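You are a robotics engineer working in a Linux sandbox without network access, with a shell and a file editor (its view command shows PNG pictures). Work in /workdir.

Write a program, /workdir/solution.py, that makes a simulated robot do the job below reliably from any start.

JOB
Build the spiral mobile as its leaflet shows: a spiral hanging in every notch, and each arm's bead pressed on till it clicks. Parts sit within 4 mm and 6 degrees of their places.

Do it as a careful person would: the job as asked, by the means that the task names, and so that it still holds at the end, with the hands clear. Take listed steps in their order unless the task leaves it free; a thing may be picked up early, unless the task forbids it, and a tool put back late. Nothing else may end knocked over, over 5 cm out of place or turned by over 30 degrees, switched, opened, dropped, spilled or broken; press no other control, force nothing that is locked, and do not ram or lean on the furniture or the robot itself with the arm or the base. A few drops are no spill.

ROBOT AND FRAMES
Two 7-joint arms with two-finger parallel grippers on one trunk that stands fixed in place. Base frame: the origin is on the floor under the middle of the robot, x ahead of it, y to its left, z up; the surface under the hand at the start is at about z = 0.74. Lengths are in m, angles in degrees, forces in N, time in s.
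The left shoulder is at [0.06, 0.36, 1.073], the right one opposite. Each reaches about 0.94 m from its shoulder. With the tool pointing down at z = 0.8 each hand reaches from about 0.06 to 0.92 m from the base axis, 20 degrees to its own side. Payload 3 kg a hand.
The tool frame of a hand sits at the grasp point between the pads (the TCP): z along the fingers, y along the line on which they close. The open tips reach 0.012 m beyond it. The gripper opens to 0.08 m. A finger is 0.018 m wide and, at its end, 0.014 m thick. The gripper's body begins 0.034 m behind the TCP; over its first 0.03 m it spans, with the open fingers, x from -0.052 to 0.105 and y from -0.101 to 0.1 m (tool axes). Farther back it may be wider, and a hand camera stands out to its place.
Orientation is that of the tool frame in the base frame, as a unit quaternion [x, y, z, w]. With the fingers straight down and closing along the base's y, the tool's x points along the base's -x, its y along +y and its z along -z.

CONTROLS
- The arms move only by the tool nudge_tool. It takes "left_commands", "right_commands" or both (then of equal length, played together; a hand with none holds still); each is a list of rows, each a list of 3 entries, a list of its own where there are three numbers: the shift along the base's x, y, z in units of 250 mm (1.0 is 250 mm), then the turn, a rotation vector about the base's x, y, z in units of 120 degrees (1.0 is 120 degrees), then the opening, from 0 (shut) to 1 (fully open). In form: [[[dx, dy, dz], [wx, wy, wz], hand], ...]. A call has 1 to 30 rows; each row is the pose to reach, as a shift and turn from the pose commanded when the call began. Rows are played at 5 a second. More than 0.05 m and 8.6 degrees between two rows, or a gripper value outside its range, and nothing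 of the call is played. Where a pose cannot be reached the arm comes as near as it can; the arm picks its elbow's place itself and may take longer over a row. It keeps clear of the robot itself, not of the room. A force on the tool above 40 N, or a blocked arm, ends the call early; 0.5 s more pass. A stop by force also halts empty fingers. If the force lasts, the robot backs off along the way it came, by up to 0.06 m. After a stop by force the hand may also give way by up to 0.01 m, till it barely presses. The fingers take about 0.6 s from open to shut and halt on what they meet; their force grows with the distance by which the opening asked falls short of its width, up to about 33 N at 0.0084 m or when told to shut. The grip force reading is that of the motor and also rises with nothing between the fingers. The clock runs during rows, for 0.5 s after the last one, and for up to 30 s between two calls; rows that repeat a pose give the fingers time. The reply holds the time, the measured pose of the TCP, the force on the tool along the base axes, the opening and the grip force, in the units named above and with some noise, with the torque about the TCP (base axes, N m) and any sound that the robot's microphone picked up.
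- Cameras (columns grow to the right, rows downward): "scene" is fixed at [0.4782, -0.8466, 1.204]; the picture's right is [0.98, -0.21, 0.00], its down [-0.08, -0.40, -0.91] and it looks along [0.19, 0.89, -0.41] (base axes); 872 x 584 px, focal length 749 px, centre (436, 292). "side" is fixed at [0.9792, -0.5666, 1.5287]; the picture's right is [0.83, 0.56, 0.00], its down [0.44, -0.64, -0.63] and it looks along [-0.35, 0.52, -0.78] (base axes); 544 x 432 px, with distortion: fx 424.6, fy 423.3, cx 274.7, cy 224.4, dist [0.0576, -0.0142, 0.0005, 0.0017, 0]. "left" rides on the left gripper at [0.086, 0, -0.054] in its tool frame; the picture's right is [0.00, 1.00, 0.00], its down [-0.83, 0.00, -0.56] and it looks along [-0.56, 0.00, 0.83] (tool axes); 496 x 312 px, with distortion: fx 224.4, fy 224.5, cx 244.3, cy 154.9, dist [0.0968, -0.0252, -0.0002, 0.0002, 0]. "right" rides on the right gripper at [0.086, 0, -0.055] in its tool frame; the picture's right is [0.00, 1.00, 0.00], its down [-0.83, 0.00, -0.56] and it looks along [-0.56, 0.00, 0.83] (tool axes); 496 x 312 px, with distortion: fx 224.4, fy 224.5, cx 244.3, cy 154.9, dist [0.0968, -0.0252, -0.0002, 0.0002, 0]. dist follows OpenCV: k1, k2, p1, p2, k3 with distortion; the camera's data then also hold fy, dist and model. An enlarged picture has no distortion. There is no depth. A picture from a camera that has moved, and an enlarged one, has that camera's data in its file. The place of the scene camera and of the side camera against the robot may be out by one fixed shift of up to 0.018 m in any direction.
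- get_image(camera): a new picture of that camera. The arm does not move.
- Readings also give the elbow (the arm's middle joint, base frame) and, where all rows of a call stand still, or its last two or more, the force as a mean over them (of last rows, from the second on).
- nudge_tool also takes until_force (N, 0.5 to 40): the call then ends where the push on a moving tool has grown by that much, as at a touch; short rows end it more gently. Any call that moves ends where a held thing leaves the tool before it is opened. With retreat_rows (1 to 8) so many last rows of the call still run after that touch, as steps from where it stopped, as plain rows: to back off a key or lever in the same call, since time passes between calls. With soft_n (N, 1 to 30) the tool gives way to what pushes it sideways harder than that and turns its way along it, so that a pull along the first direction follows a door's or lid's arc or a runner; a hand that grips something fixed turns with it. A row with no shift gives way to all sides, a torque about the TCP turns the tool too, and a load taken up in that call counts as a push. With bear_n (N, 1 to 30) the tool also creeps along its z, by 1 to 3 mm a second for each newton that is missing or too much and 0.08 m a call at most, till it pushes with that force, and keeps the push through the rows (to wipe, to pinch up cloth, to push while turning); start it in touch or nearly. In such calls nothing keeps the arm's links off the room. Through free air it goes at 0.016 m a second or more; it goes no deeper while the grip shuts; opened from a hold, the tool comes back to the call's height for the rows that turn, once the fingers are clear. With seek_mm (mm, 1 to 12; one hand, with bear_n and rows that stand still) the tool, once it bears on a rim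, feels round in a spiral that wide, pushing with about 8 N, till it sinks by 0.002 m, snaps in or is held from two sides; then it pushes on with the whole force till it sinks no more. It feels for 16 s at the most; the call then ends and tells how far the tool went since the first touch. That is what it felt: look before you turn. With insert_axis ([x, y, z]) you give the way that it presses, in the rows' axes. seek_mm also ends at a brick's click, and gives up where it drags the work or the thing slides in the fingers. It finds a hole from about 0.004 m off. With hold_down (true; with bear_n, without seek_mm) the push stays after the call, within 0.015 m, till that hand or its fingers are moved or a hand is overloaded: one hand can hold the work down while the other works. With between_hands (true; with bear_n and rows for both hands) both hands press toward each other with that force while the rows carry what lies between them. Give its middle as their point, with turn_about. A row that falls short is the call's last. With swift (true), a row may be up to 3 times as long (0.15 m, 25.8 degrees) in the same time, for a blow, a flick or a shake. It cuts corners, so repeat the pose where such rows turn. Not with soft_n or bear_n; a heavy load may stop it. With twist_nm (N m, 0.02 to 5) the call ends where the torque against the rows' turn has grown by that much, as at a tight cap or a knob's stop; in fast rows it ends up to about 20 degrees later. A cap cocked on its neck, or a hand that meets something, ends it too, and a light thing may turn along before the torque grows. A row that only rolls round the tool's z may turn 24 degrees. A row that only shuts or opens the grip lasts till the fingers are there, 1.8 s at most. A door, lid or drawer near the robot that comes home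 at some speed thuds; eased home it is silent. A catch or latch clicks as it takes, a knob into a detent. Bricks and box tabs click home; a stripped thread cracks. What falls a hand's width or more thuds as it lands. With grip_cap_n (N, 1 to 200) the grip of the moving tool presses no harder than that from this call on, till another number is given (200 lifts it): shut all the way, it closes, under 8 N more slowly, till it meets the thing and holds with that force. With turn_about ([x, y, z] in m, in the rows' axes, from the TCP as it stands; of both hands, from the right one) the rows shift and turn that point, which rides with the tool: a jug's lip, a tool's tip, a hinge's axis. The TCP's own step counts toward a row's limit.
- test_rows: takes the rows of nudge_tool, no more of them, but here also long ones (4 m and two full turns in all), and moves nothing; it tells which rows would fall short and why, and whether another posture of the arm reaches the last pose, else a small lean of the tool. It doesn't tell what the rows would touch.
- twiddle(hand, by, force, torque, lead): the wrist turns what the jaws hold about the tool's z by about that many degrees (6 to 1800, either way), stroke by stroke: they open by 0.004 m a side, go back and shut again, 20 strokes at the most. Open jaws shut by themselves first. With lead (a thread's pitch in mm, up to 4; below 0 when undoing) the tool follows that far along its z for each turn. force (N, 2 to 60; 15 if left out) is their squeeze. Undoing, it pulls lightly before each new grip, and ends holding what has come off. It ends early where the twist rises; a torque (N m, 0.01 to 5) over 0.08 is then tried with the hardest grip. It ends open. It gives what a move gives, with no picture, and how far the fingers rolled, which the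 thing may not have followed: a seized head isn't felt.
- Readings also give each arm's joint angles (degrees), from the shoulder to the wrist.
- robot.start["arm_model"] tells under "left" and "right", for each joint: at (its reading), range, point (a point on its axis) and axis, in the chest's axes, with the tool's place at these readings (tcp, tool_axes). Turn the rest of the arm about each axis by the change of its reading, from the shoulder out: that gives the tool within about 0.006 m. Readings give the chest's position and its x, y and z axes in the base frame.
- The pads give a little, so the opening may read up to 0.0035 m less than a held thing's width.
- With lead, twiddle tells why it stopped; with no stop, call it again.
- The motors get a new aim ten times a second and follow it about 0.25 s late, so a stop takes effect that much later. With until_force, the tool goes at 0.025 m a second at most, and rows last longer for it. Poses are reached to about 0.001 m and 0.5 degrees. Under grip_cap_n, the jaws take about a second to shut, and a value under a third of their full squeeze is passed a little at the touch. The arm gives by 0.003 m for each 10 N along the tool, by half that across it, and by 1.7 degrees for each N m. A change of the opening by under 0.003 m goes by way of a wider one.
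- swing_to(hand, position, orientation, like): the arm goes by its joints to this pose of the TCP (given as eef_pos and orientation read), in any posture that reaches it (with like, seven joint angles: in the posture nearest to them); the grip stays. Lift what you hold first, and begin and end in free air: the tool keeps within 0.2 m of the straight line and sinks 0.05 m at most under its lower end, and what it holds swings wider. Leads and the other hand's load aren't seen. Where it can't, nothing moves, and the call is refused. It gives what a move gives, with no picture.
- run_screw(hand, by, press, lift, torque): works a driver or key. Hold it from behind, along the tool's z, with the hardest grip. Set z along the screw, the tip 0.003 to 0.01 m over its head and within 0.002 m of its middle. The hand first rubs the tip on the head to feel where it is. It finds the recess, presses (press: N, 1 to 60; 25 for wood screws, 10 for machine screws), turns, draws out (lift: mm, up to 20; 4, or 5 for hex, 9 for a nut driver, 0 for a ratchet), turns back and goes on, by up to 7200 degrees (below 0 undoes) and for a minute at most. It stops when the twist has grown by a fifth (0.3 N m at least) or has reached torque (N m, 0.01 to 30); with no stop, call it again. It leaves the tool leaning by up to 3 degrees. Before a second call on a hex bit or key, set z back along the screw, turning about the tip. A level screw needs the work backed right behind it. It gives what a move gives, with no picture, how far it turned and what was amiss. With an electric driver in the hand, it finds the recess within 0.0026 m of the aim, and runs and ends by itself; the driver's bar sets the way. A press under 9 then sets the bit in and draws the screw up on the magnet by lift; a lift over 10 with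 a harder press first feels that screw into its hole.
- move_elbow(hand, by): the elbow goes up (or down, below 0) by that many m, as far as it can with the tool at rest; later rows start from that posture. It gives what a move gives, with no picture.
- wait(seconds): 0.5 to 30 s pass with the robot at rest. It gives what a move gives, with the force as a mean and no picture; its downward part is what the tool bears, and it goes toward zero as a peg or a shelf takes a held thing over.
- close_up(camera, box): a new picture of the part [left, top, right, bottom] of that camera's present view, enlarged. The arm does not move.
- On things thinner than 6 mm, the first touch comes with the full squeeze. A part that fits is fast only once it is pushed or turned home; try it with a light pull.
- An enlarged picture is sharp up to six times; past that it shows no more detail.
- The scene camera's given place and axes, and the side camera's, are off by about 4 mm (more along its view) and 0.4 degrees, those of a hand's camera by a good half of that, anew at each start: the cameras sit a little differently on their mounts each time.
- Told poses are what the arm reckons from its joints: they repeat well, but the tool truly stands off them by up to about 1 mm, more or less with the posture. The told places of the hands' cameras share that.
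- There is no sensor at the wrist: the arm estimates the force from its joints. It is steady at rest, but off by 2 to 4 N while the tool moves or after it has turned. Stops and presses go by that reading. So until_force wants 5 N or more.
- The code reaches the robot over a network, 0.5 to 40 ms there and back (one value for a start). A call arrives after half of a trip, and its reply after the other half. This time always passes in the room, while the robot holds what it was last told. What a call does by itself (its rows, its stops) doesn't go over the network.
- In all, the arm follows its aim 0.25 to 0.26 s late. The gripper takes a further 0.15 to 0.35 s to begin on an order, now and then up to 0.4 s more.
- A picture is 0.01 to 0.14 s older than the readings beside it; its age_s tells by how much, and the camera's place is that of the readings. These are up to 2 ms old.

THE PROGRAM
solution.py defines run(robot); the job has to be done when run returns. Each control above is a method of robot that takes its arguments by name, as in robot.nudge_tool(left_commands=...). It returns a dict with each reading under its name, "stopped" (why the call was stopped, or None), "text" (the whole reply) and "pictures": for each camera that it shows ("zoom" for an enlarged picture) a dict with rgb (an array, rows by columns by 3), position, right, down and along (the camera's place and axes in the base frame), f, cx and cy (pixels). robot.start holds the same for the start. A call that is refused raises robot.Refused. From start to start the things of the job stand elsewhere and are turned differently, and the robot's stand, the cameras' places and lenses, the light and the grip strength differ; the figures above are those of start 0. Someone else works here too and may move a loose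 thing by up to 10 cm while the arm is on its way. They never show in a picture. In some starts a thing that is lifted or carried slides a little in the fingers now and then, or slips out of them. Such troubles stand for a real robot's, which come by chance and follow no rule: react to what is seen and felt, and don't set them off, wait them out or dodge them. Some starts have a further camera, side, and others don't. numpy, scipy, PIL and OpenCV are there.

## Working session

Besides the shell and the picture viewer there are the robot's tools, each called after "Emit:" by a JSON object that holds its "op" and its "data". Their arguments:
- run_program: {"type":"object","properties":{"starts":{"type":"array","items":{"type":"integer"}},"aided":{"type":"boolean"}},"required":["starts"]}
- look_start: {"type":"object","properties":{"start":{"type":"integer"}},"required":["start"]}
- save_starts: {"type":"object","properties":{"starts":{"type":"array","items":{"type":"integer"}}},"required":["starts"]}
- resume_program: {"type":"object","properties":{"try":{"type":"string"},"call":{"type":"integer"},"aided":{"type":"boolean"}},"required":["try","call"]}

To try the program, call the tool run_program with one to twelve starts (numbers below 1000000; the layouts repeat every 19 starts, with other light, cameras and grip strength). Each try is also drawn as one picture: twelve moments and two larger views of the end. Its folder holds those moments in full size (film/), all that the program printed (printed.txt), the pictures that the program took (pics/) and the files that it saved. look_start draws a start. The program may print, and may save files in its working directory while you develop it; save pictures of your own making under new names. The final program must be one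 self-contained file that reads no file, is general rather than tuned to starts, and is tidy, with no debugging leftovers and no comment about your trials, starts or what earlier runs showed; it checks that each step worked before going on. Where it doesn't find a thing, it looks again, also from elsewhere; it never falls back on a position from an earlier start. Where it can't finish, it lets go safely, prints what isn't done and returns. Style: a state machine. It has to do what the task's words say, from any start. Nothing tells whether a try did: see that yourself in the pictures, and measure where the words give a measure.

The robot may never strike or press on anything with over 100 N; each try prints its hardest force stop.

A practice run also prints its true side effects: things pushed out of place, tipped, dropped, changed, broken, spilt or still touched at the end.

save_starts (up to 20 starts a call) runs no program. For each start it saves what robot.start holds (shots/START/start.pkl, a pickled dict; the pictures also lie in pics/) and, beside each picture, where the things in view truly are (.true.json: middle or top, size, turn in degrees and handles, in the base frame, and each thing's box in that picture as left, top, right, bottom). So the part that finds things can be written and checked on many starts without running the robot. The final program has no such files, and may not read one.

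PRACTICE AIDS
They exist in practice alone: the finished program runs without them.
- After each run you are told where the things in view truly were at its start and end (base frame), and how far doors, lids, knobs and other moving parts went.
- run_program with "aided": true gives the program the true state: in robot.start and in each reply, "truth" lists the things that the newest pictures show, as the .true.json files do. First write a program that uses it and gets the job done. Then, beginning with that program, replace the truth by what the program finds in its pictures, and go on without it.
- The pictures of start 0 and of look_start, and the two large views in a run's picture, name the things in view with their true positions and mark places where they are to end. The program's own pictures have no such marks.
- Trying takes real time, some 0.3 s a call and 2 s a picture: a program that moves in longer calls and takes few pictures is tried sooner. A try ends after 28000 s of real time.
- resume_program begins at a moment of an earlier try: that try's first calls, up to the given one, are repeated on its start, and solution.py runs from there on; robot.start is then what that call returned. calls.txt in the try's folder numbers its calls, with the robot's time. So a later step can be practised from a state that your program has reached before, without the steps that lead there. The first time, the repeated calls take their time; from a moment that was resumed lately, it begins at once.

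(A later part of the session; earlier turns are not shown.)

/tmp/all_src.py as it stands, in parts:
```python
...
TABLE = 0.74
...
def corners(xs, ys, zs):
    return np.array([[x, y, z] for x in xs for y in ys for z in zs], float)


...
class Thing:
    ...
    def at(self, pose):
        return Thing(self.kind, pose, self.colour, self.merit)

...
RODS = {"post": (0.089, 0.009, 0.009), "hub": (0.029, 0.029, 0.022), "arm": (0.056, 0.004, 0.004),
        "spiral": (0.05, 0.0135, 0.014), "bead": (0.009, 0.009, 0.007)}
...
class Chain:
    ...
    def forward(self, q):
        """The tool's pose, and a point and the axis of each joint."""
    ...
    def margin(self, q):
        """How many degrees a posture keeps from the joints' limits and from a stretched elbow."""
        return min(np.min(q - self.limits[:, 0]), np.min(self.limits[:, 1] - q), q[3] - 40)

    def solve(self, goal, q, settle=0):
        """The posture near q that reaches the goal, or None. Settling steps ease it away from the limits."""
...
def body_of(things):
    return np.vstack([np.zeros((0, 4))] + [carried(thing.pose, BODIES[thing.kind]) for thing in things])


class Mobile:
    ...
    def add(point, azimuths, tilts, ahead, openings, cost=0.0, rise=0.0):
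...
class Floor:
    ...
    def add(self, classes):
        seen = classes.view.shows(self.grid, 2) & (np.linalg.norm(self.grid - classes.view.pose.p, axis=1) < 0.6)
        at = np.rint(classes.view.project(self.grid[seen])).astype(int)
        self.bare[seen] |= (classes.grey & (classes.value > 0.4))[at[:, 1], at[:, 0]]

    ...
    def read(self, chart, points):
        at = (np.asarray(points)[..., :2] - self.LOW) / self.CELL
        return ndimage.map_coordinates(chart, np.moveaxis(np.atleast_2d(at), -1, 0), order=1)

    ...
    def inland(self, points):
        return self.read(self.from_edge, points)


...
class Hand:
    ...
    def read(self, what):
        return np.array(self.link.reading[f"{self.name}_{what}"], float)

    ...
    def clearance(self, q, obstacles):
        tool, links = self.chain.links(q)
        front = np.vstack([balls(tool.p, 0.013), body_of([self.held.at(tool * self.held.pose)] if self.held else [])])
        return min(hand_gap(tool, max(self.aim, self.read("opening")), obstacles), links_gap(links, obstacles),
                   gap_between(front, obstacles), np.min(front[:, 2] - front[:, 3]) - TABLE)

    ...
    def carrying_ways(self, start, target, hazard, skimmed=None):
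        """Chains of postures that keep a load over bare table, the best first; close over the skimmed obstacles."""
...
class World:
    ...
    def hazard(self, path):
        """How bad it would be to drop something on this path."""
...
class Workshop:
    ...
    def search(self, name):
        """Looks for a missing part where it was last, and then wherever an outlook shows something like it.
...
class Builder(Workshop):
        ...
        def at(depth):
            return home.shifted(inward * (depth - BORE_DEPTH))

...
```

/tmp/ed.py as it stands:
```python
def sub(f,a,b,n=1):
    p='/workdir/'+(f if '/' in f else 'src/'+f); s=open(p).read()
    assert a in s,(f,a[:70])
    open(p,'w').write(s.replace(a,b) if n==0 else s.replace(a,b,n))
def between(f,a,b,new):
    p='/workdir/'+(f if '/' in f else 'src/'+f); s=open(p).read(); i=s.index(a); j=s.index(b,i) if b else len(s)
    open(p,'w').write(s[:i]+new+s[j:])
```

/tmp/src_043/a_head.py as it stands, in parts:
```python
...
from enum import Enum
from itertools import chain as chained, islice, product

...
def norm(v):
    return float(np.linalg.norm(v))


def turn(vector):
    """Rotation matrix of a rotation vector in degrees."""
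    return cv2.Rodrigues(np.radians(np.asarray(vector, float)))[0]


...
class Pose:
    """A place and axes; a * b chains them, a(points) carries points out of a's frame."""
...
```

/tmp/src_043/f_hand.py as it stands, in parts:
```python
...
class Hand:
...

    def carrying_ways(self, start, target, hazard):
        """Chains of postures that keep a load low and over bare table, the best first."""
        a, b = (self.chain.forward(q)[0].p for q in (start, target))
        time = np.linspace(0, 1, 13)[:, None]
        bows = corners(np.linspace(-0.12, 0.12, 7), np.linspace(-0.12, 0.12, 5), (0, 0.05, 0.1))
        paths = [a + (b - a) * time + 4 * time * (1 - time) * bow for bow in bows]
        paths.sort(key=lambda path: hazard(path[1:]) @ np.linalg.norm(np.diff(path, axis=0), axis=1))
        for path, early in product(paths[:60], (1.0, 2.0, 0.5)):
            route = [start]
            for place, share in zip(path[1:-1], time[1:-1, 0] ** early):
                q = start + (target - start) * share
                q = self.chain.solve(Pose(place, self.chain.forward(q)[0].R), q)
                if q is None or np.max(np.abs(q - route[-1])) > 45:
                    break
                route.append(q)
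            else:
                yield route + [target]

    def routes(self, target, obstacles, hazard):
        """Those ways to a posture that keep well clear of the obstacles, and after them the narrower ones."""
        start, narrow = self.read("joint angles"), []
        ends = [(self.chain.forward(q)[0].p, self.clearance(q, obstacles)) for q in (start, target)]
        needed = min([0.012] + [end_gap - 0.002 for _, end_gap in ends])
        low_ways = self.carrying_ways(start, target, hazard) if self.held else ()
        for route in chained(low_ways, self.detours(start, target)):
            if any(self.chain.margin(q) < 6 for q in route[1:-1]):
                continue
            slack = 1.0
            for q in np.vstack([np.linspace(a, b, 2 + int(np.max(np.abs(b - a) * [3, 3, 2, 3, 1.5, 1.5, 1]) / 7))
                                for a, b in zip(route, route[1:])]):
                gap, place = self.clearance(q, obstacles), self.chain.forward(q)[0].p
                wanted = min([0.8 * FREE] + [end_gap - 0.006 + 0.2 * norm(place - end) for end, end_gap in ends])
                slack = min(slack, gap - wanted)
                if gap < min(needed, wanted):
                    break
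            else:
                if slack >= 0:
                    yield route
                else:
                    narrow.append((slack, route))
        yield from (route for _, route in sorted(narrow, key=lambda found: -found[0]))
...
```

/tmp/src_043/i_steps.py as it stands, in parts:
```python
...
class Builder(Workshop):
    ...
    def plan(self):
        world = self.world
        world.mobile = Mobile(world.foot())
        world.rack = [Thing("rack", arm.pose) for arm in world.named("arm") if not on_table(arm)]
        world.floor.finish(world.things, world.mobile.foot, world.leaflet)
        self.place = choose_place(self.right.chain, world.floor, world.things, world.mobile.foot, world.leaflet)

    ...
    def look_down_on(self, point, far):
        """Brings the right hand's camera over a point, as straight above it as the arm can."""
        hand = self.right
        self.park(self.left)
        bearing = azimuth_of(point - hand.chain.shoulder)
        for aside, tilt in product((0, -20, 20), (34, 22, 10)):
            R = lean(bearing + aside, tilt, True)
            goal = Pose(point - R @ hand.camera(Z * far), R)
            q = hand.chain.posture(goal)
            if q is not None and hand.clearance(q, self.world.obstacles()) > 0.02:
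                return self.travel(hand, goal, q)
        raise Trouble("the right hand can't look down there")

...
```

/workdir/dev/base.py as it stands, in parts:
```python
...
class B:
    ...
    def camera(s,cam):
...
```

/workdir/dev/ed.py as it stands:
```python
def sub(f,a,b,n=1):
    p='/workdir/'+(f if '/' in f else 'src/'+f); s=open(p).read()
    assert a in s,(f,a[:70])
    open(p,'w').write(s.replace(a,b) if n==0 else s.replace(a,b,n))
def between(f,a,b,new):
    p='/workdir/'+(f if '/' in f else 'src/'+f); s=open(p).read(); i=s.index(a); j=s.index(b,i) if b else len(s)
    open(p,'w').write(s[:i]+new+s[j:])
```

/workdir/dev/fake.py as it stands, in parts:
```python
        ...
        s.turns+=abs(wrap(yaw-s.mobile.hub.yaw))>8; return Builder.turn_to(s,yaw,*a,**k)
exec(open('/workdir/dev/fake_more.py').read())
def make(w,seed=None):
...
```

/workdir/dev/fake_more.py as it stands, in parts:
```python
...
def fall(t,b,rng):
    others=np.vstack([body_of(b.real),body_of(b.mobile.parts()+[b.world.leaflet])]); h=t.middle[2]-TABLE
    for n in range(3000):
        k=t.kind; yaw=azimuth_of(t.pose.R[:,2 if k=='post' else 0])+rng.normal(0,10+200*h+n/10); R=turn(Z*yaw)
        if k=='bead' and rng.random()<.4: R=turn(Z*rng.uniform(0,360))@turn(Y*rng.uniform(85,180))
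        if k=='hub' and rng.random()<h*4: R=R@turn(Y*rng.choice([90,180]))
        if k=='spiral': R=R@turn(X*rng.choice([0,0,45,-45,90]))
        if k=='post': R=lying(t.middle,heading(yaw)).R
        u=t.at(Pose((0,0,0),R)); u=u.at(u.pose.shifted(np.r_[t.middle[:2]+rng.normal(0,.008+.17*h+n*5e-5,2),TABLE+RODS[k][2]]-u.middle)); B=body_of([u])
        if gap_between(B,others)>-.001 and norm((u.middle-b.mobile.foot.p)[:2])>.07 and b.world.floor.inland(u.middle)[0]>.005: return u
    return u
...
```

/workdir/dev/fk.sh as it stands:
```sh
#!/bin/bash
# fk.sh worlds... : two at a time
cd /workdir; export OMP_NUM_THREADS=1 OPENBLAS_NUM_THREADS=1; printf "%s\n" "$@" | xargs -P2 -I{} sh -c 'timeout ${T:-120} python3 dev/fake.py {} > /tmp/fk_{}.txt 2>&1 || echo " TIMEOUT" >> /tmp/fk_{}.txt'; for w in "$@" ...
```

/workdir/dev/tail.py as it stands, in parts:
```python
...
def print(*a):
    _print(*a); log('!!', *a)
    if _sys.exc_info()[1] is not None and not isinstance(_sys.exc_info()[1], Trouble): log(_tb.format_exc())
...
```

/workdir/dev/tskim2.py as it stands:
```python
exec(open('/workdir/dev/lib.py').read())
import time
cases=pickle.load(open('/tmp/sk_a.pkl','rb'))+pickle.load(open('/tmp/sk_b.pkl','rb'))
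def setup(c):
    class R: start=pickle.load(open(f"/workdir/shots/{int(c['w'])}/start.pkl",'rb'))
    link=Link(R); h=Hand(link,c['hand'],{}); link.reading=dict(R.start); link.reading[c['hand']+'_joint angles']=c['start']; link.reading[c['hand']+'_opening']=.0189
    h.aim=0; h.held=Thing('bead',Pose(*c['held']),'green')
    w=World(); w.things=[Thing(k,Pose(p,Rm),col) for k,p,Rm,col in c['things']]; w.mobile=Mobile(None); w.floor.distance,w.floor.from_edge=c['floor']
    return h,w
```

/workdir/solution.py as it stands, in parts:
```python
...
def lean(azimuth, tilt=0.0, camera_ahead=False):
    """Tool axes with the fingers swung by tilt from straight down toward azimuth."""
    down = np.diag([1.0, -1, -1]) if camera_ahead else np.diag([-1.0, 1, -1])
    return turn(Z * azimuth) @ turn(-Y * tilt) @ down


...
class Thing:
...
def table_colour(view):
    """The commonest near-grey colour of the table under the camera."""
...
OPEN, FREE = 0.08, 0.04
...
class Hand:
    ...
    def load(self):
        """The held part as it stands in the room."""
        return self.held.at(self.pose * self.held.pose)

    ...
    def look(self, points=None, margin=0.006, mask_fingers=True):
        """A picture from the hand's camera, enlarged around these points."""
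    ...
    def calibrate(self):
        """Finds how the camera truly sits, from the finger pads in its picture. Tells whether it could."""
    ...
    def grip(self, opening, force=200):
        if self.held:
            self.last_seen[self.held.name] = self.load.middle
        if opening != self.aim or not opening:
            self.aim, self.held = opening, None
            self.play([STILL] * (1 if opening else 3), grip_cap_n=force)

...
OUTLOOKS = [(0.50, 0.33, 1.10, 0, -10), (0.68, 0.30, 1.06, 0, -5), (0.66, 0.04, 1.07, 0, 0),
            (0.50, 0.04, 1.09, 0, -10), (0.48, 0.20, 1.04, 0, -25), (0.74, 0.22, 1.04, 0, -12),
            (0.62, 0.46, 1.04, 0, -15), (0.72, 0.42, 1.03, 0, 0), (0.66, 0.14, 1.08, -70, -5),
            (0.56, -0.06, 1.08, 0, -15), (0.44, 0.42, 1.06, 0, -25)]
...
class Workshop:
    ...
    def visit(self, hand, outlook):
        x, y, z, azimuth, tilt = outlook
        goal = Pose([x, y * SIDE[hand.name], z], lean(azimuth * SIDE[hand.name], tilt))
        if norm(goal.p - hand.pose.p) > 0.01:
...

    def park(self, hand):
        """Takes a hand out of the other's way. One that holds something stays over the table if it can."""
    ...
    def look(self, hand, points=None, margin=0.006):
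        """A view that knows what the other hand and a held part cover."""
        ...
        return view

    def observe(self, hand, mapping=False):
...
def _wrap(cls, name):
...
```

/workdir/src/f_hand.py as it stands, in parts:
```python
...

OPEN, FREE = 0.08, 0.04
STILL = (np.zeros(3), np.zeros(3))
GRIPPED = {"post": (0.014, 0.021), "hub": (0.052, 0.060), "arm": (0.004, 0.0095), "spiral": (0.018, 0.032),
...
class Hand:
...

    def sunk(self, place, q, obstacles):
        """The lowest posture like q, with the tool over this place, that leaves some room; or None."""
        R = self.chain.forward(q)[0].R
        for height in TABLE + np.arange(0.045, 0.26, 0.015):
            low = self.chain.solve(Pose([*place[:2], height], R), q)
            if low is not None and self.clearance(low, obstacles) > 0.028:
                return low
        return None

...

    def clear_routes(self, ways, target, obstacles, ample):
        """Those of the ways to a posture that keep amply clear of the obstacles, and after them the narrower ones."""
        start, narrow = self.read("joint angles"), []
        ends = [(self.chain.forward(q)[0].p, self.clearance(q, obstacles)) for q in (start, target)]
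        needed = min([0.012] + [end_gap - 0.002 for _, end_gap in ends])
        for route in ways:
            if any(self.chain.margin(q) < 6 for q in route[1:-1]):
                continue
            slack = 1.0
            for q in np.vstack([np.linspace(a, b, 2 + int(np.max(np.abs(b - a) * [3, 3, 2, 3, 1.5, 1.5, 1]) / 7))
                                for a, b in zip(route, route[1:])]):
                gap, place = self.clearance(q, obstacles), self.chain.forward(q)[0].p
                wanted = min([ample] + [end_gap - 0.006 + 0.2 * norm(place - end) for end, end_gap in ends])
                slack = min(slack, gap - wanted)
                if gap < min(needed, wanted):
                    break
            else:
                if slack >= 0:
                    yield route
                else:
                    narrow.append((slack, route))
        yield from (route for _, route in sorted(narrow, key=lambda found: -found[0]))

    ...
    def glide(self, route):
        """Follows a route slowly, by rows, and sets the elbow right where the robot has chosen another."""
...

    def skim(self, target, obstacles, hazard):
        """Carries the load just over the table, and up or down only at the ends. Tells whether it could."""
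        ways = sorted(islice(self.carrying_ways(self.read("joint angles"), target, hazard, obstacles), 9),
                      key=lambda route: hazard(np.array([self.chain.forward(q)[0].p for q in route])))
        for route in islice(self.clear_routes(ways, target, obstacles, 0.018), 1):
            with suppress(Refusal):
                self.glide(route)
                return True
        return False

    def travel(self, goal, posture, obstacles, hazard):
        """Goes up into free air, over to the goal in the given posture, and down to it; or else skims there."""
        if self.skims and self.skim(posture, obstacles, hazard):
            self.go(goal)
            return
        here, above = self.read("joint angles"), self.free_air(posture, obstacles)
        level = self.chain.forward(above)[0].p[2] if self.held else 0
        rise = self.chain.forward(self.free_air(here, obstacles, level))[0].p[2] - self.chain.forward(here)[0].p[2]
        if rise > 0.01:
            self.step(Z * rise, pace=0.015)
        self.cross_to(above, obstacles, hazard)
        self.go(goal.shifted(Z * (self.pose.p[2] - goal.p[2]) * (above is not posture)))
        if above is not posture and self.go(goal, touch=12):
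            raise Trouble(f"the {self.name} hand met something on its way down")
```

```bash
cd /workdir && python3 - <<'E'
exec(open('/workdir/dev/tskim2.py').read())
for i in (5,15,52,53,83,98):
    c=cases[i]; h,w=setup(c); O=c['obstacles']
    ways=list(islice(h.carrying_ways(c['start'],c['target'],w.hazard,O),9))
    print('case',i, h.chain.limits.T.round().tolist() if i==5 else '')
    for route in ways[:3]:
        print('  z',[int((h.chain.forward(q)[0].p[2]-TABLE)*1000) for q in route])
        print('  g',[int(min(h.clearance(q,O) for q in np.linspace(a,b,6))*1000) for a,b in zip(route,route[1:])], 'm',[int(h.chain.margin(q)) for q in route if h.chain.margin(q)<7])
E
```

```text
case 5 [[-164.0, -99.0, -164.0, 6.0, -164.0, -33.0, -209.0], [164.0, 99.0, 164.0, 174.0, 164.0, 179.0, 119.0]]
  z [63, 179, 179, 179, 194, 179, 194, 194, 209, 210, 225, 225, 90, 90, 90]
  g [9, 29, 30, 30, 29, 29, 30, 30, 35, 37, 34, 18, 36, 36] m []
  z [63, 179, 179, 179, 164, 164, 164, 164, 164, 179, 194, 210, 90, 90, 90]
  g [9, 29, 31, 31, 31, 29, 29, 31, 30, 30, 33, 6, 30, 36] m []
  z [63, 179, 194, 194, 209, 225, 210, 210, 225, 225, 90, 90, 90, 90, 90]
  g [9, 28, 28, 28, 33, 30, 29, 29, 31, 9, 30, 36, 36, 36] m []
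case 15 
  z [63, 164, 179, 194, 194, 209, 134, 149, 134, 104, 104, 105, 90, 90, 90]
  g [9, 31, 32, 28, 28, 24, 27, 29, 29, 31, 33, 33, 33, 36] m []
  z [63, 164, 150, 45, 45, 45, 45, 89, 134, 134, 149, 104, 90, 90, 90]
  g [9, 31, 20, 28, 28, 28, 25, 27, 29, 28, 31, 27, 28, 36] m []
  z [63, 164, 239, 254, 149, 149, 104, 105, 105, 105, 90, 90, 90, 90, 90]
  g [9, 28, 29, 7, 28, 25, 28, 31, 34, 31, 31, 33, 34, 36] m []
case 52 
  z [63, 45, 164, 164, 164, 164, 45, 45, 45, 45, 45, 45, 45, 179, 63]
  g [28, 19, 32, 32, 31, 18, 28, 28, 28, 28, 28, 28, 10, 7] m []
  z [63, 45, 164, 164, 165, 165, 45, 45, 45, 45, 45, 45, 45, 179, 63]
  g [28, 19, 32, 32, 31, 18, 28, 28, 28, 28, 28, 28, 10, 7] m []
  z [63, 45, 164, 164, 164, 164, 45, 45, 45, 45, 45, 45, 45, 179, 63]
  g [28, 19, 32, 32, 31, 18, 28, 28, 28, 28, 28, 28, 10, 7] m []
case 53 
  z [64, 60, 179, 209, 239, 254, 254, 239, 239, 239, 210, 225, 90, 90, 90]
  g [33, 15, 30, 28, 28, 25, 27, 28, 31, 28, 33, 11, 31, 36] m []
  z [64, 60, 194, 209, 239, 254, 254, 239, 239, 239, 209, 195, 90, 90, 90]
  g [33, 11, 28, 23, 29, 31, 27, 28, 29, 32, 29, 3, 28, 36] m []
  z [64, 60, 194, 194, 194, 239, 239, 254, 254, 239, 224, 225, 225, 90, 90]
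  g [33, 21, 31, 31, 31, 28, 28, 28, 27, 29, 28, 30, 14, 36] m []
case 83 
  z [63, 45, 45, 45, 60, 75, 90, 90, 90, 240, 254, 254, 105, 90, 90]
  g [28, 27, 27, 29, 33, 35, 37, 33, 16, 32, 31, 9, 35, 36] m []
  z [63, 45, 75, 90, 90, 90, 239, 254, 90, 90, 90, 90, 90, 90, 90]
  g [28, 26, 40, 37, 32, 11, 29, -4, 28, 32, 32, 33, 34, 36] m []
  z [63, 45, 45, 45, 60, 75, 90, 90, 239, 254, 90, 90, 90, 90, 90]
  g [28, 27, 27, 29, 33, 35, 37, 14, 28, 0, 30, 32, 33, 36] m []
case 98 
  z [65, 60, 60, 60, 45, 60, 60, 75, 75, 254, 254, 239, 90, 90, 90]
  g [41, 41, 41, 28, 28, 30, 30, 33, 11, 34, 33, 3, 30, 36] m []
  z [65, 60, 60, 60, 60, 164, 179, 164, 164, 239, 254, 239, 239, 90, 90]
  g [41, 41, 41, 36, 21, 28, 29, 29, 17, 24, 36, 36, 5, 36] m []
  z [65, 60, 60, 60, 45, 60, 149, 239, 254, 254, 239, 239, 90, 90, 90]
  g [41, 41, 41, 28, 28, 21, 22, 28, 33, 35, 33, -3, 29, 36] m []
```

```bash
cd /workdir && python3 - <<'E'
exec(open('dev/ed.py').read())
f='src/f_hand.py'
between(f,'    def sunk(self, place, q, obstacles):','    def clear_routes(','''    def carrying_ways(self, start, target, hazard):
        """Chains of postures that keep a load low and over bare table, the best first."""
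        a, b = (self.chain.forward(q)[0].p for q in (start, target))
        time = np.linspace(0, 1, 13)[:, None]
        bows = corners(np.linspace(-0.12, 0.12, 7), np.linspace(-0.12, 0.12, 5), (0, 0.05, 0.1))
        paths = sorted((a + (b - a) * time + 4 * time * (1 - time) * bow for bow in bows), key=hazard)
        for path, early in product(paths[:60], (1.0, 2.0, 0.5)):
            route = [start]
            for place, share in zip(path[1:-1], time[1:-1, 0] ** early):
                q = start + (target - start) * share
                q = self.chain.solve(Pose(place, self.chain.forward(q)[0].R), q)
                if q is None or np.max(np.abs(q - route[-1])) > 45:
                    break
                route.append(q)
            else:
                yield route + [target]

    def sunk(self, place, q, obstacles, room=0.025):
        """The lowest posture like q, with the tool just over this place on the table, that leaves room; or None."""
        R = self.chain.forward(q)[0].R
        for height in TABLE + np.array([0.045, 0.06, 0.075, 0.09, 0.11, 0.13]):
            low = self.chain.solve(Pose([*place[:2], height], R), q)
            if low is None or self.clearance(low, obstacles) > room:
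                return low
        return None

    def skimming_ways(self, start, target, obstacles, hazard):
        """Chains of postures just over the table, by a best-first search of places and shares of the hand's turn."""
        ends = [(self.chain.forward(q)[0].p, self.clearance(q, obstacles)) for q in (start, target)]
        (a, _), (b, _), turns = *ends, 1 + int(np.max(np.abs(target - start)) / 25)
        first = (*np.rint((a - b)[:2] / STRIDE), turns)
        postures, reached, queue = {}, {}, []

        def go_on(node, cost, route, turning):
            reached[node] = cost, route
            for move in product((-1, 0, 1), (-1, 0, 1), turning):
                then = tuple(np.add(node, move))
                if then[2] >= 0:
                    heappush(queue, (cost + STRIDE * (norm(move) + 3 * norm(then)), then, node))

        go_on((*first[:2], turns + 1), 0, [start], (-1,))
        while queue and len(postures) < 1000:
            _, node, before = heappop(queue)
            (cost, route), place = reached[before], b + STRIDE * np.r_[node[:2], 0]
            room = min([0.022] + [gap - 0.003 + 0.15 * norm((place - end)[:2]) for end, gap in ends])
            if node not in postures:
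                postures[node] = self.sunk(place, target + (start - target) * node[2] / turns, obstacles, room)
            q = postures[node]
            if node in reached or q is None or np.max(np.abs(q - route[-1])) > 45:
                continue
            if self.clearance((q + route[-1]) / 2, obstacles) > room - 0.005:
                if not any(node):
                    yield route + [q, target]
                    continue
                hop = np.array([self.chain.forward(end)[0].p for end in (route[-1], q)])
                go_on(node, cost + hazard(hop) + 0.01, route + [q], (0, -1))

''')
between(f,'    def skim(self, target, obstacles, hazard):','    def travel(self, goal','''    def skim(self, target, obstacles, hazard):
        """Carries the load just over the table, and up or down only at the ends. Tells whether it could."""
        ways = islice(self.skimming_ways(self.read("joint angles"), target, obstacles, hazard), 3)
        for route in self.clear_routes(ways, target, obstacles, 0.012):
            with suppress(Refusal):
                self.glide(route)
                return True
            break
        return False

''')
sub(f,"OPEN, FREE = 0.08, 0.04\n","OPEN, FREE, STRIDE = 0.08, 0.04, 0.03\n")
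sub('src/a_head.py',"from itertools import","from heapq import heappop, heappush\nfrom itertools import")
E
cat > dev/tskim3.py <<'E'
exec(open('/workdir/dev/tskim2.py').read())
tot=np.zeros(3); bad=0; T=[]
for i,c in enumerate(cases):
    h,w=setup(c); O=c['obstacles']; t=time.process_time(); ws=[]
    def g():
        for r in islice(h.skimming_ways(c['start'],c['target'],O,w.hazard),3): ws.append(r); yield r
    r=next(h.clear_routes(g(),c['target'],O,.012),None); T.append(time.process_time()-t)
    a,b=(h.chain.forward(q)[0].p for q in (c['start'],c['target']))
    if r is None:
        bad+=1; print(i,c['w'],c['hand'][0],a.round(2),b.round(2),c['start'].round(),'ways',len(ws),round(h.clearance(c['start'],O),3),round(T[-1],1))
    else:
        P=np.array([h.chain.forward(q)[0].p for q in r]); d=np.linalg.norm(np.diff(P,axis=0),axis=1); z=(P[1:,2]+P[:-1,2])/2-TABLE
        tot+=[d.sum(),d[z>.1].sum(),d[w.floor.inland((P[1:]+P[:-1])/2)<.03].sum()]
print('bad',bad,'len/high/edge',tot,'cpu',np.percentile(T,[50,90,100]))
E
OMP_NUM_THREADS=1 python3 dev/tskim3.py
```

```text
15 15 l [0.54 0.16 0.8 ] [0.53 0.17 0.83] [  16.   24.    6.  133.   -6.   24. -183.] ways 3 0.013 0.1
67 11 l [0.5  0.08 0.8 ] [0.53 0.13 0.83] [  28.   24.    4.  132.   -4.   24. -175.] ways 3 0.012 0.1
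bad 2 len/high/edge [23.4899  4.8246  0.532 ] cpu [0.0729 0.7082 3.9265]
```

```bash
cd /workdir; python3 - <<'E'
exec(open('/workdir/dev/tskim2.py').read())
for i in (15,67,5,83):
    c=cases[i]; h,w=setup(c); O=c['obstacles']
    route=next(h.skimming_ways(c['start'],c['target'],O,w.hazard))
    print('case',i)
    for a,b in zip(route,route[1:]): print('  ',h.chain.forward(b)[0].p.round(3),b.round(),[int(h.clearance(q,O)*1000) for q in np.linspace(a,b,5)])
E
```

```text
case 15
   [0.529 0.171 0.785] [  15.   25.    6.  135.   -7.   20. -183.] [13, 14, 16, 19, 22]
   [0.529 0.171 0.785] [  19.   27.    4.  128.  -22.   35. -162.] [22, 21, 20, 18, 15]
   [0.529 0.172 0.815] [  23.   26.    4.  124.  -33.   50. -145.] [15, 16, 16, 15, 13]
   [0.499 0.171 0.85 ] [  30.   21.    4.  128.  -44.   60. -125.] [13, 10, 12, 16, 21]
   [0.499 0.171 0.83 ] [  37.   25.    2.  129.  -60.   64. -102.] [21, 21, 24, 29, 27]
   [0.529 0.171 0.83 ] [ 41.  29.  -2. 128. -77.  67. -81.] [27, 23, 20, 18, 17]
   [0.528 0.172 0.83 ] [ 46.  29.  -4. 134. -96.  71. -54.] [17, 16, 16, 17, 18]
   [0.529 0.171 0.815] [  49.   33.   -7.  140. -117.   77.  -24.] [18, 17, 17, 17, 18]
   [0.529 0.171 0.815] [  51.   35.  -12.  146. -139.   86.    6.] [18, 19, 19, 20, 21]
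   [0.529 0.171 0.83 ] [  51.   32.  -13.  147. -140.   85.    5.] [21, 25, 29, 33, 36]
case 67
   [0.499 0.101 0.785] [  26.   25.    3.  134.   -4.   20. -176.] [11, 16, 21, 26, 28]
   [0.499 0.101 0.785] [  30.   27.    2.  128.  -19.   35. -156.] [28, 27, 27, 26, 25]
   [0.499 0.102 0.83 ] [  33.   24.    3.  124.  -30.   51. -139.] [25, 20, 18, 14, 13]
   [0.499 0.101 0.8  ] [  39.   30.    1.  121.  -44.   56. -118.] [13, 9, 8, 9, 12]
   [0.529 0.131 0.83 ] [  42.   28.   -2.  122.  -59.   61. -102.] [12, 14, 15, 17, 19]
   [0.528 0.132 0.83 ] [ 47.  29.  -4. 126. -76.  65. -79.] [19, 21, 21, 21, 20]
   [0.529 0.131 0.83 ] [ 51.  30.  -6. 131. -94.  68. -53.] [20, 21, 21, 21, 23]
   [0.529 0.131 0.815] [  54.   34.   -9.  136. -114.   74.  -24.] [23, 21, 21, 21, 20]
   [0.529 0.131 0.815] [  56.   36.  -13.  142. -135.   83.    3.] [20, 20, 20, 21, 21]
   [0.529 0.131 0.83 ] [  56.   33.  -13.  143. -135.   82.    2.] [21, 25, 29, 33, 36]
case 5
   [0.599 0.011 0.785] [ 33.  40.  -0. 105.   0.  35.   3.] [19, 23, 27, 30, 28]
   [0.599 0.041 0.785] [ 37.  41.  -3. 102. -21.  45.  -0.] [28, 26, 26, 26, 28]
   [0.598 0.041 0.83 ] [ 42.  39.  -4. 101. -39.  58.  -6.] [28, 26, 22, 21, 22]
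   [0.569 0.041 0.815] [ 50.  39.  -6. 107. -59.  62.  -6.] [22, 27, 28, 17, 24]
   [0.569 0.041 0.815] [ 55.  41.  -8. 112. -80.  65.  -7.] [24, 24, 27, 29, 28]
   [0.599 0.041 0.815] [  58.   43.  -13.  115. -104.   66.   -8.] [28, 27, 28, 27, 24]
   [0.599 0.041 0.83 ] [  61.   42.  -18.  123. -130.   70.   -4.] [24, 27, 31, 34, 36]
   [0.599 0.041 0.83 ] [  61.   42.  -18.  123. -130.   70.   -4.] [36, 36, 36, 36, 36]
case 83
   [ 0.498 -0.198  0.785] [  52.   50.    0.   86.   -0.   44. -128.] [42, 42, 37, 32, 28]
   [ 0.499 -0.169  0.785] [  55.   54.   -1.   77.  -21.   64. -105.] [28, 25, 24, 25, 29]
   [ 0.499 -0.139  0.815] [ 59.  54.  -1.  75. -38.  79. -90.] [29, 32, 30, 31, 35]
   [ 0.499 -0.109  0.815] [ 63.  55.  -1.  82. -56.  85. -73.] [35, 29, 24, 22, 22]
   [ 0.499 -0.079  0.83 ] [ 64.  50.  -1.  97. -75.  86. -55.] [22, 23, 26, 29, 27]
   [ 0.469 -0.049  0.83 ] [ 65.  45.  -1. 106. -74.  86. -51.] [27, 23, 21, 21, 22]
   [ 0.439 -0.019  0.83 ] [ 67.  40.   0. 123. -92.  87. -29.] [22, 22, 24, 30, 32]
   [0.439 0.011 0.83 ] [  65.   34.   -2.  138. -116.   85.   -6.] [32, 33, 32, 35, 36]
   [0.469 0.042 0.815] [  63.   37.   -5.  138. -121.   85.   -3.] [36, 33, 27, 24, 22]
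   [0.469 0.071 0.815] [  62.   36.   -6.  142. -123.   85.   -0.] [22, 21, 21, 21, 22]
   [0.469 0.101 0.83 ] [  61.   32.   -8.  147. -126.   85.    1.] [22, 25, 29, 33, 36]
   [0.469 0.131 0.83 ] [  61.   31.  -10.  150. -128.   86.    4.] [36, 36, 36, 36, 36]
   [0.469 0.131 0.83 ] [  61.   31.  -10.  150. -128.   86.    4.] [36, 36, 36, 36, 36]
```

```bash
cd /workdir && python3 - <<'E'
exec(open('dev/ed.py').read())
f='src/f_hand.py'
between(f,'    def skimming_ways(self','    def clear_routes(','''    def skimming_ways(self, start, target, obstacles, hazard):
        """Chains of postures just over the table, by a best-first search.

        A node counts the strides along x and y from the target, and the steps by which the hand has yet to turn.
        """
        a, b = (self.chain.forward(q)[0].p for q in (start, target))
        first = np.r_[np.rint((a - b)[:2] / STRIDE), 1 + np.max(np.abs(target - start)) // 25]
        gaps = np.array([self.clearance(q, obstacles) for q in (start, target)])
        postures, reached, queue = {}, {}, []

        def go_on(node, cost, route, turning):
            reached[node] = cost, route
            for move in product((-1, 0, 1), (-1, 0, 1), turning):
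                then = tuple(np.add(node, move))
                if then[2] >= 0:
                    heappush(queue, (cost + STRIDE * (norm(move) + 3 * norm(then)), then, node))

        go_on(tuple(first + Z), 0, [start], (-1,))
        while queue and len(postures) < 1000:
            _, node, before = heappop(queue)
            (cost, route), place = reached[before], b + STRIDE * np.r_[node[:2], 0]
            room = min(0.022, *(gaps - 0.003 + np.abs([node - first, node]) @ [0.005, 0.005, 0.01]))
            if node not in postures:
                postures[node] = self.sunk(place, target + (start - target) * node[2] / first[2], obstacles, room)
            q = postures[node]
            if node in reached or q is None or np.max(np.abs(q - route[-1])) > 45:
                continue
            if self.clearance((q + route[-1]) / 2, obstacles) > room - 0.005:
                if any(node):
                    hop = np.array([self.chain.forward(end)[0].p for end in (route[-1], q)])
                    go_on(node, cost + hazard(hop) + 0.01, route + [q], (0, -1))
                else:
                    yield route + [q, target]

''')
E
OMP_NUM_THREADS=1 python3 dev/tskim3.py; T=400 C=200 dev/fk.sh 0 1 15 11 2 3 4 5 6 7
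```

```text
bad 0 len/high/edge [23.897   4.9773  0.532 ] cpu [0.0614 0.6697 3.8171]
== 0 OK   P=[ 0.74 -0.1 ] t=1154 carry=459 cpu=30 bead=[3.77 2.43 1.29] turns=13 relays=yeb,yes,pub drops=
== 1 OK   P=[ 0.69 -0.13] t=1149 carry=463 cpu=22 bead=[3.57 2.37 1.31] turns=13 relays=yeb,blb drops=
== 15 OK   P=[0.67 0.03] t=1133 carry=486 cpu=19 bead=[3.39 2.57 1.23] turns=13 relays=grb drops=
== 11 OK   P=[ 0.67 -0.01] t=1131 carry=470 cpu=26 bead=[3.42 2.22 1.23] turns=13 relays=grb,yeb drops=
== 2 OK   P=[ 0.72 -0.04] t=1177 carry=476 cpu=39 bead=[3.47 2.4  1.24] turns=13 relays=grb,blb,ors,yeb drops=
== 3 OK   P=[ 0.67 -0.05] t=1133 carry=476 cpu=24 bead=[3.83 2.34 1.25] turns=13 relays=pub,grb drops=
== 4 OK   P=[0.67 0.  ] t=1166 carry=478 cpu=37 bead=[3.77 2.31 1.23] turns=13 relays=yeb,pus,blb drops=
== 5 OK   P=[ 0.65 -0.02] t=1101 carry=438 cpu=24 bead=[3.47 2.04 1.26] turns=12 relays=grb,pub drops=
== 6 OK   P=[0.64 0.07] t=1124 carry=471 cpu=26 bead=[3.22 2.33 1.19] turns=13 relays=grb drops=
== 7 OK   P=[ 0.61 -0.01] t=1121 carry=465 cpu=35 bead=[3.65 2.39 1.34] turns=12 relays=grb,yeb drops=
```

```bash
cd /workdir && python3 - <<'E'
exec(open('dev/ed.py').read())
f='dev/fake_more.py'
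sub(f,"        u=t.at(Pose((0,0,0),R));","""        up=k in('spiral','post') and h>.1 and n<200 and os.environ.get('STAND')
        if up: R=turn(Z*rng.uniform(0,360))@(turn(-Y*90) if k=='spiral' else np.eye(3))
        u=t.at(Pose((0,0,0),R));""")
sub(f,"TABLE+RODS[k][2]]-u.middle)); B=body_of([u])","TABLE+({'spiral':.074,'post':.089}[k] if up else RODS[k][2])]-u.middle)); B=body_of([u])")
E
STAND=1 SLIP=.3 T=500 C=420 dev/fk.sh 16:1 3:2 5:3 8:4; grep -n "SLIP\|EXAM\|^!!" runs/043_start92/log.txt | head -20 | cut -c1-170; cat dev/exp_layover.py
```

```text
== 16:1 OK   P=[ 0.72 -0.04] t=1530 carry=613 cpu=36 bead=[3.6  2.5  1.25] turns=15 relays=ors,grb,ors,ors,STS drops=ors@[0.62 0.11]a90 pop@[ 0.83 -0.16]a0 ara@[ 0.72 -0.19]a0 ors@[ 0.52 -0.11]a90 ors@[0.61 0.29]a0 grb@[ 0.6 -0.2]a0 grb@[ 0.6  -0.21]a0
== 3:2 OK   P=[ 0.67 -0.05] t=1217 carry=491 cpu=24 bead=[3.83 2.34 1.25] turns=13 relays=pub,grb,huh drops=huh@[ 0.52 -0.04]a90
== 5:3 OK   P=[ 0.65 -0.02] t=1998 carry=738 cpu=45 bead=[3.97 2.16 1.26] turns=12 relays=grb,pub,grb,ara,ara,ors,STS,STS,pus,pus,pus,STS,STS,yes,grb drops=grb@[0.54 0.05]a0 pop@[0.6  0.11]a0 ara@[ 0.62 -0.12]a0 ara@[ 0.59 -0.15]a0 ara@[ 0.75 -0.19]a0 ors@[0.7  0.28]a0 pus@[0.57 0.2 ]a90 pus@[0.46 0.02]a90 pus@[0.43 0.22]a90 pus@[0.42 0.16]a0 pus@[0.43 0.15]a0 yes@[ 0.45 -0.04]a90 blb@[0.69 0.19]a0 grb@[0.54 0.13]a10
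   ! palm-post -3 lay_down<relay<free<<genexpr>
   ! palm-post -3 grip<lay_down<relay<free
   ! palm-post -2 leaving<lay_down<relay<free
== 8:4 9x the post in the foot: the right hand can't look down there. | 1x Not done: the post in the foot; the hub on the post; the arms in the hub; the inner spirals; the outer spirals   P=[0.65 0.04] t=214 carry=68 cpu=31 bead=[0.97 0.   0.  ] turns=0 relays=yeb,ors,grb,blb,pub,pop drops=pop@[0.77 0.18]a90 pop@[0.67 0.06]a90
127:!! Trouble with the hub on the post: the fingers missed the hub.
135:   EXAM 7 hub views=3: 
141:   EXAM 8 hub views=3: [ 0.739 -0.235  0.76 ] yaw=65 askew=2
169:!! Trouble with the hub on the post: the hub doesn't go home.
422:!! Trouble with the inner spirals: the orange spiral didn't sit right in the fingers.
432:   EXAM 62 orange spiral views=3: [0.596 0.119 0.752] yaw=3 askew=1 roll=0
592:!! SLIP the orange spiral slipped out of the left hand step<go<come_to_arm<hang [ 0.5378 -0.0848  0.9181]
594:!! Trouble with the inner spirals: the orange spiral slipped out of the left hand.
605:   EXAM 82 orange spiral views=3: [ 0.565 -0.098  0.814] yaw=2 askew=87 roll=-2
621:!! Trouble with the inner spirals: the fingers met something above the orange spiral.
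633:   EXAM 84 orange spiral views=3: [ 0.565 -0.097  0.814] yaw=-2 askew=83 roll=4
652:!! Trouble with the inner spirals: the fingers met something above the orange spiral.
666:   EXAM 86 orange spiral views=3: [ 0.568 -0.099  0.813] yaw=-2 askew=83 roll=-5
687:!! Trouble with the inner spirals: the fingers met something above the orange spiral.
702:   EXAM 88 orange spiral views=3: [ 0.568 -0.1    0.813] yaw=7 askew=84 roll=-13
727:!! Trouble with the inner spirals: the fingers met something above the orange spiral.
740:   EXAM 92 orange spiral views=3: [ 0.582 -0.1    0.814] yaw=-180 askew=82 roll=-6
764:!! Trouble with the inner spirals: the fingers met something above the orange spiral.
776:   EXAM 95 orange spiral views=3: [ 0.582 -0.1    0.814] yaw=178 askew=82 roll=-5
804:!! Trouble with the inner spirals: the fingers met something above the orange spiral.

def run(robot):
    link = Link(robot); hand = Hand.__new__(Hand)
    hand.link, hand.name, hand.last_seen, hand.aim = link, "left", {}, 0
    hand.commanded = hand.pose.p
    hand.held = Thing("spiral", Pose(X * 0.045, turn(X * 180)), "orange")
    tool = Pose([*hand.pose.p[:2], 0.7538], hand.pose.R); top = hand.pose
    go0 = Hand.go; ims = []
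    def go(self, goal, pace=0.025, touch=None):
        r = go0(self, goal, pace, touch)
        _print(np.round((self.pose.p - tool.p) * 1000), self.read("force"), r, self.read("opening"))
        if touch: snap()
        return r
    def snap():
        ims.append(link.call("close_up", camera="scene", box=[230, 190, 410, 310])["pictures"]["zoom"]["rgb"][::2, ::2, ::-1])
    Hand.go = go
    if hand.go(tool, touch=7): hand.lay_over(tool)
    snap(); _print(np.round((hand.pose.p - tool.p) * 1000), hand.read("force"), hand.read("opening"))
    hand.grip(0.046); hand.go(top); snap()
    ims += [ims[0] * 0] * (-len(ims) % 3)
    cv2.imwrite("lay.jpg", np.vstack([np.hstack(ims[i:i + 3]) for i in range(0, len(ims), 3)]))
```

```bash
cd /workdir && L=runs/043_start92/log.txt; sed -n 1,594p $L | grep -n "^== hang\|^== take\|^== relay\|mount\|view_hub.*sup" | tail -22 | cut -c1-170; sed -n 590,594p $L | cut -c1-200; sed -n 1,60p $L | grep "spiral\|bead" | cut -c1-90; grep -n "^\[" $L | awk -F: '$1<596' | tail -2 | cut -c1-100; wc -l runs/043_start92/calls.txt; grep -n "EXAM" $L | head -3 | cut -c1-100
```

```text
288:   fit 37 fit_hub<view_hub<grip_hub<turn_to sup=0.99 p=[ 0.718  -0.04    0.9249] yaw=-1.7 d=[-0.8 -0.   0.1] r=[-0.2  0.3 -0.1] 
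299:   fit 38 fit_hub<view_hub<turn_to<fetch sup=0.91 p=[ 0.7188 -0.0389  0.9256] yaw=90.2 d=[-0.1 -0.4 -0.4] r=[-0.1  0.3 -0.7] 
300:== take ['right', 'arm', True] real=424
332:   fit 46 fit_hub<view_hub<seat_arm<fit_arm sup=0.94 p=[ 0.7185 -0.0388  0.9247] yaw=89.9 d=[-0.1  0.2 -0.1] r=[ 0.1  0.4 -0.3] 
339:   fit 48 fit_hub<view_hub<grip_hub<turn_to sup=0.97 p=[ 0.7179 -0.0381  0.925 ] yaw=89.9 d=[0.7 0.6 0.2] r=[ 0.4 -0.   0. ] 
349:   fit 49 fit_hub<view_hub<turn_to<fetch sup=0.94 p=[ 0.7187 -0.0385  0.9257] yaw=179.5 d=[-0.3 -0.3 -0.3] r=[ 0.1  0.1 -1. ] 
350:== take ['right', 'arm', True] real=486
382:   fit 57 fit_hub<view_hub<seat_arm<fit_arm sup=0.94 p=[ 0.7179 -0.0384  0.9245] yaw=179.5 d=[ 0.6  0.1 -0.2] r=[ 0.3 -0.2 -0.1] 
384:== hang_inner [0] real=525
385:== take ['left', 'orange spiral', True] real=525
433:== hang_inner [0] real=583
434:== take ['left', 'orange spiral', True] real=583
450:   fit 64 fit_hub<view_hub<grip_hub<turn_to sup=0.97 p=[ 0.7183 -0.0384  0.9248] yaw=179.5 d=[-0.3  0.   0.3] r=[0.4 0.1 0.1] 
460:   fit 65 fit_hub<view_hub<turn_to<hang sup=0.99 p=[ 0.7185 -0.0388  0.9257] yaw=-178.9 d=[-0.1 -0.1 -0.3] r=[ 0.2  0.1 -0. ] 
488:== hang_inner [3] real=647
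496:   fit 70 fit_hub<view_hub<grip_hub<turn_to sup=0.99 p=[ 0.7174 -0.0379  0.9253] yaw=-178.8 d=[ 1.1 -0.8 -0.3] r=[-0.2 -0.2  0.1] 
507:   fit 71 fit_hub<view_hub<turn_to<fetch sup=0.89 p=[ 0.7182 -0.0403  0.9256] yaw=-89.9 d=[ 1.4 -0.1 -0.4] r=[ 0.  -0.2 -0.7] 
508:== take ['left', 'orange spiral', True] real=672
547:== hang_inner [2] real=717
555:   fit 77 fit_hub<view_hub<grip_hub<turn_to sup=0.99 p=[ 0.7171 -0.0394  0.9255] yaw=-90.0 d=[-0.8 -1.1 -0.2] r=[ 0.1  0.  -0. ] 
566:   fit 78 fit_hub<view_hub<turn_to<fetch sup=0.93 p=[ 0.7186 -0.0395  0.9257] yaw=-0.1 d=[ 0.3 -0.6 -0.3] r=[ 0.2 -0.2 -1.3] 
567:== take ['left', 'orange spiral', True] real=742
[557] t=883 nudge l step<go<come_to_arm<hang p=[0.5377, -0.0838, 0.9182] F=[0.4, 0.1, -0.1] o=0.0 q=[64, 32, -7, 120, -118, 72, -23] stopped in row 3 (left hand): the held thing left the tool; the com
[558] t=885 nudge l grip<step<go<come_to_arm p=[0.5378, -0.0848, 0.9181] F=[0.1, -0.4, -0.8] o=0.0461 q=[64, 32, -7, 120, -119, 72, -23]  
!! SLIP the orange spiral slipped out of the left hand step<go<come_to_arm<hang [ 0.5378 -0.0848  0.9181]
   trouble in hang_inner the orange spiral slipped out of the left hand
!! Trouble with the inner spirals: the orange spiral slipped out of the left hand.
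      orange spiral [0.6118 0.2965 0.754 ] -6 0.77
      blue spiral [0.6189 0.1957 0.754 ] 3 0.64
      orange spiral [0.8247 0.4048 0.754 ] -11 0.78
      purple spiral [0.6423 0.3909 0.754 ] 29 0.88
      orange spiral [0.7931 0.234  0.754 ] 0 0.69
      yellow spiral [0.8313 0.1707 0.754 ] -2 0.75
      green spiral [0.8155 0.2984 0.754 ] 9 0.55
      orange spiral [0.633  0.0469 0.754 ] 2 0.73
      green bead [ 0.6601 -0.1278  0.747 ] 0 0.73
      blue bead [ 0.5281 -0.2105  0.747 ] 0 0.77
      yellow bead [ 0.5389 -0.153   0.747 ] 0 0.79
      purple bead [0.705  0.1366 0.747 ] 0 0.66
== clear ['orange spiral'] real=52
== relay ['orange spiral'] real=52
== take ['left', 'orange spiral', False] real=53
== clear ['green bead'] real=83
== relay ['green bead'] real=83
== take ['right', 'green bead', False] real=84
590:[557] t=883 nudge l step<go<come_to_arm<hang p=[0.5377, -0.0838, 0.9182] F=[0.4, 0.1, -0.1] o=0.
591:[558] t=885 nudge l grip<step<go<come_to_arm p=[0.5378, -0.0848, 0.9181] F=[0.1, -0.4, -0.8] o=0
876 runs/043_start92/calls.txt
135:   EXAM 7 hub views=3: 
141:   EXAM 8 hub views=3: [ 0.739 -0.235  0.76 ] yaw=65 askew=2
432:   EXAM 62 orange spiral views=3: [0.596 0.119 0.752] yaw=3 askew=1 roll=0
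```

```bash
cd /workdir && STAND=1 SLIP=.3 OMP_NUM_THREADS=1 python3 dev/fake.py -v 5:3 > /tmp/v.txt; grep -n "lay_down<relay<free" /tmp/v.txt | grep "n [lr] lay_down" | cut -c1-150 | head -20; cat dev/dev.sh
```

```text
31:   n r lay_down<relay<free<clear [ 0.5   -0.12   0.753] [  27.   30.    1.  134.   -3.   16. -150.]
45:   n l lay_down<relay<free<clear [0.5   0.08  0.753] [  32.   31.    1.  130.   -1.   18. -147.]
223:   n r lay_down<relay<free<<genexpr> [ 0.738 -0.216  0.755] [   8.   56.    2.   79.   12.   55. -136.]
292:   n r lay_down<relay<free<<genexpr> [ 0.733 -0.22   0.753] [13. 51. -2. 91.  2. 38. 41.]
481:   n l lay_down<relay<free<<genexpr> [0.705 0.422 0.754] [  -5.   45.   -0.  102.    0.   33. -166.]
675:   n l lay_down<relay<free<<genexpr> [0.64  0.34  0.755] [ 21.  39. -16. 116. -16.  29. 112.]
737:   n l lay_down<relay<free<<genexpr> [0.5   0.14  0.755] [  23.   32.    3.  123.    2.   42. -172.]
939:   n r lay_down<relay<free<<genexpr> [0.44  0.1   0.755] [ 39.  39.  12. 123.  19.   3. -48.]
1172:   n l lay_down<relay<free<<genexpr> [0.54  0.128 0.755] [  0.  38.  14. 124.  84.  44.  24.]
#!/bin/bash
# dev.sh [python line appended]
cd /workdir; cat src/*.py dev/tail.py > solution.py; for l in "$@"; do echo "$l" >> solution.py; done; python3 -m py_compile solution.py; python3 -m pyflakes solution.py 2>/dev/null | head
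```

```bash
cd /workdir && python3 - <<'E'
exec(open('dev/ed.py').read())
sub('src/i_steps.py','''        for aside, tilt in product((0, -20, 20), (34, 22, 10)):
            R = lean(bearing + aside, tilt, True)
            goal = Pose(point - R @ hand.camera(Z * far), R)
''','''        for further, aside, tilt in product((0, 0.07), (0, -20, 20), (34, 22, 10)):
            R = lean(bearing + aside, tilt, True)
            goal = Pose(point - R @ hand.camera(Z * (far + further)), R)
''')
E
cat > dev/resume.py <<'E'
# resume.py RUN_startS 'python setting m (mobile), w (world)'  -> experiment tail on stdout
import sys,pickle,base64,zlib,numpy as np
w=pickle.load(open(f'/workdir/runs/{sys.argv[1]}/world.pkl','rb'))
L=lambda a:np.round(a,5).tolist()
print(f'''
import base64, zlib
def _survey(self, _):
    w = self.world
    for hand in self.hands: hand.aim = float(hand.read("opening"))
    w.things = [Thing(k, Pose(p, R), c, m) for k, p, R, c, m in {[(k,L(p),L(R),c,float(m)) for k,p,R,c,m in w['things']]}]
    w.feet = [Thing("foot", Pose({L(w['foot'][0])}, {L(w['foot'][1])}))]
    w.leaflet = Thing("leaflet", Pose({L(w['leaflet'][0])}, {L(w['leaflet'][1])}), None, 9)
    w.floor.bare = np.frombuffer(zlib.decompress(base64.b64decode({base64.b64encode(zlib.compress(w['bare'].tobytes()))!r})), bool).copy()
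    self.plan(); m = w.mobile
    {sys.argv[2]}
    if m.post: w.things = [t for t in w.things if t.kind in ("spiral", "bead")]
    for hand in self.hands:
        hand.grip(OPEN); self.visit(hand, OUTLOOKS[0]); hand.white = hand.white * table_colour(hand.look()) / 128; hand.calibrate(); self.park(hand)
    if m.post:
        w.things = []
        for hand in self.hands:
            for o in OUTLOOKS[:2] + OUTLOOKS[4:6] + OUTLOOKS[3:4]:
                self.visit(hand, o); self.observe(hand)
            self.park(hand)
        w.things = [t for t in w.things if t.kind in ("spiral", "bead")]
Builder.survey = _survey; _wrap(Builder, 'survey')
''')
E
dev/dev.sh; python3 dev/resume.py 043_start92 'm.foot = flat([0.7186, -0.0395, m.foot.p[2]]); m.post = m.seat_of_post(); m.settle(flat([0.7186, -0.0395, 0.9257], 0)); m.arms |= {0, 1, 2, 3}; m.spirals |= {(0, "inner"), (3, "inner")}; w.last_seen["orange spiral"] = np.array([0.55, -0.085, 0.9])' >> solution.py; python3 -m py_compile solution.py; sed -n 556,560p runs/043_start92/calls.txt | cut -c1-100
```

```text
556 882.1 s close_up
557 883.3 s nudge_tool
558 884.6 s nudge_tool
559 886.3 s nudge_tool
560 888.4 s swing_to
```

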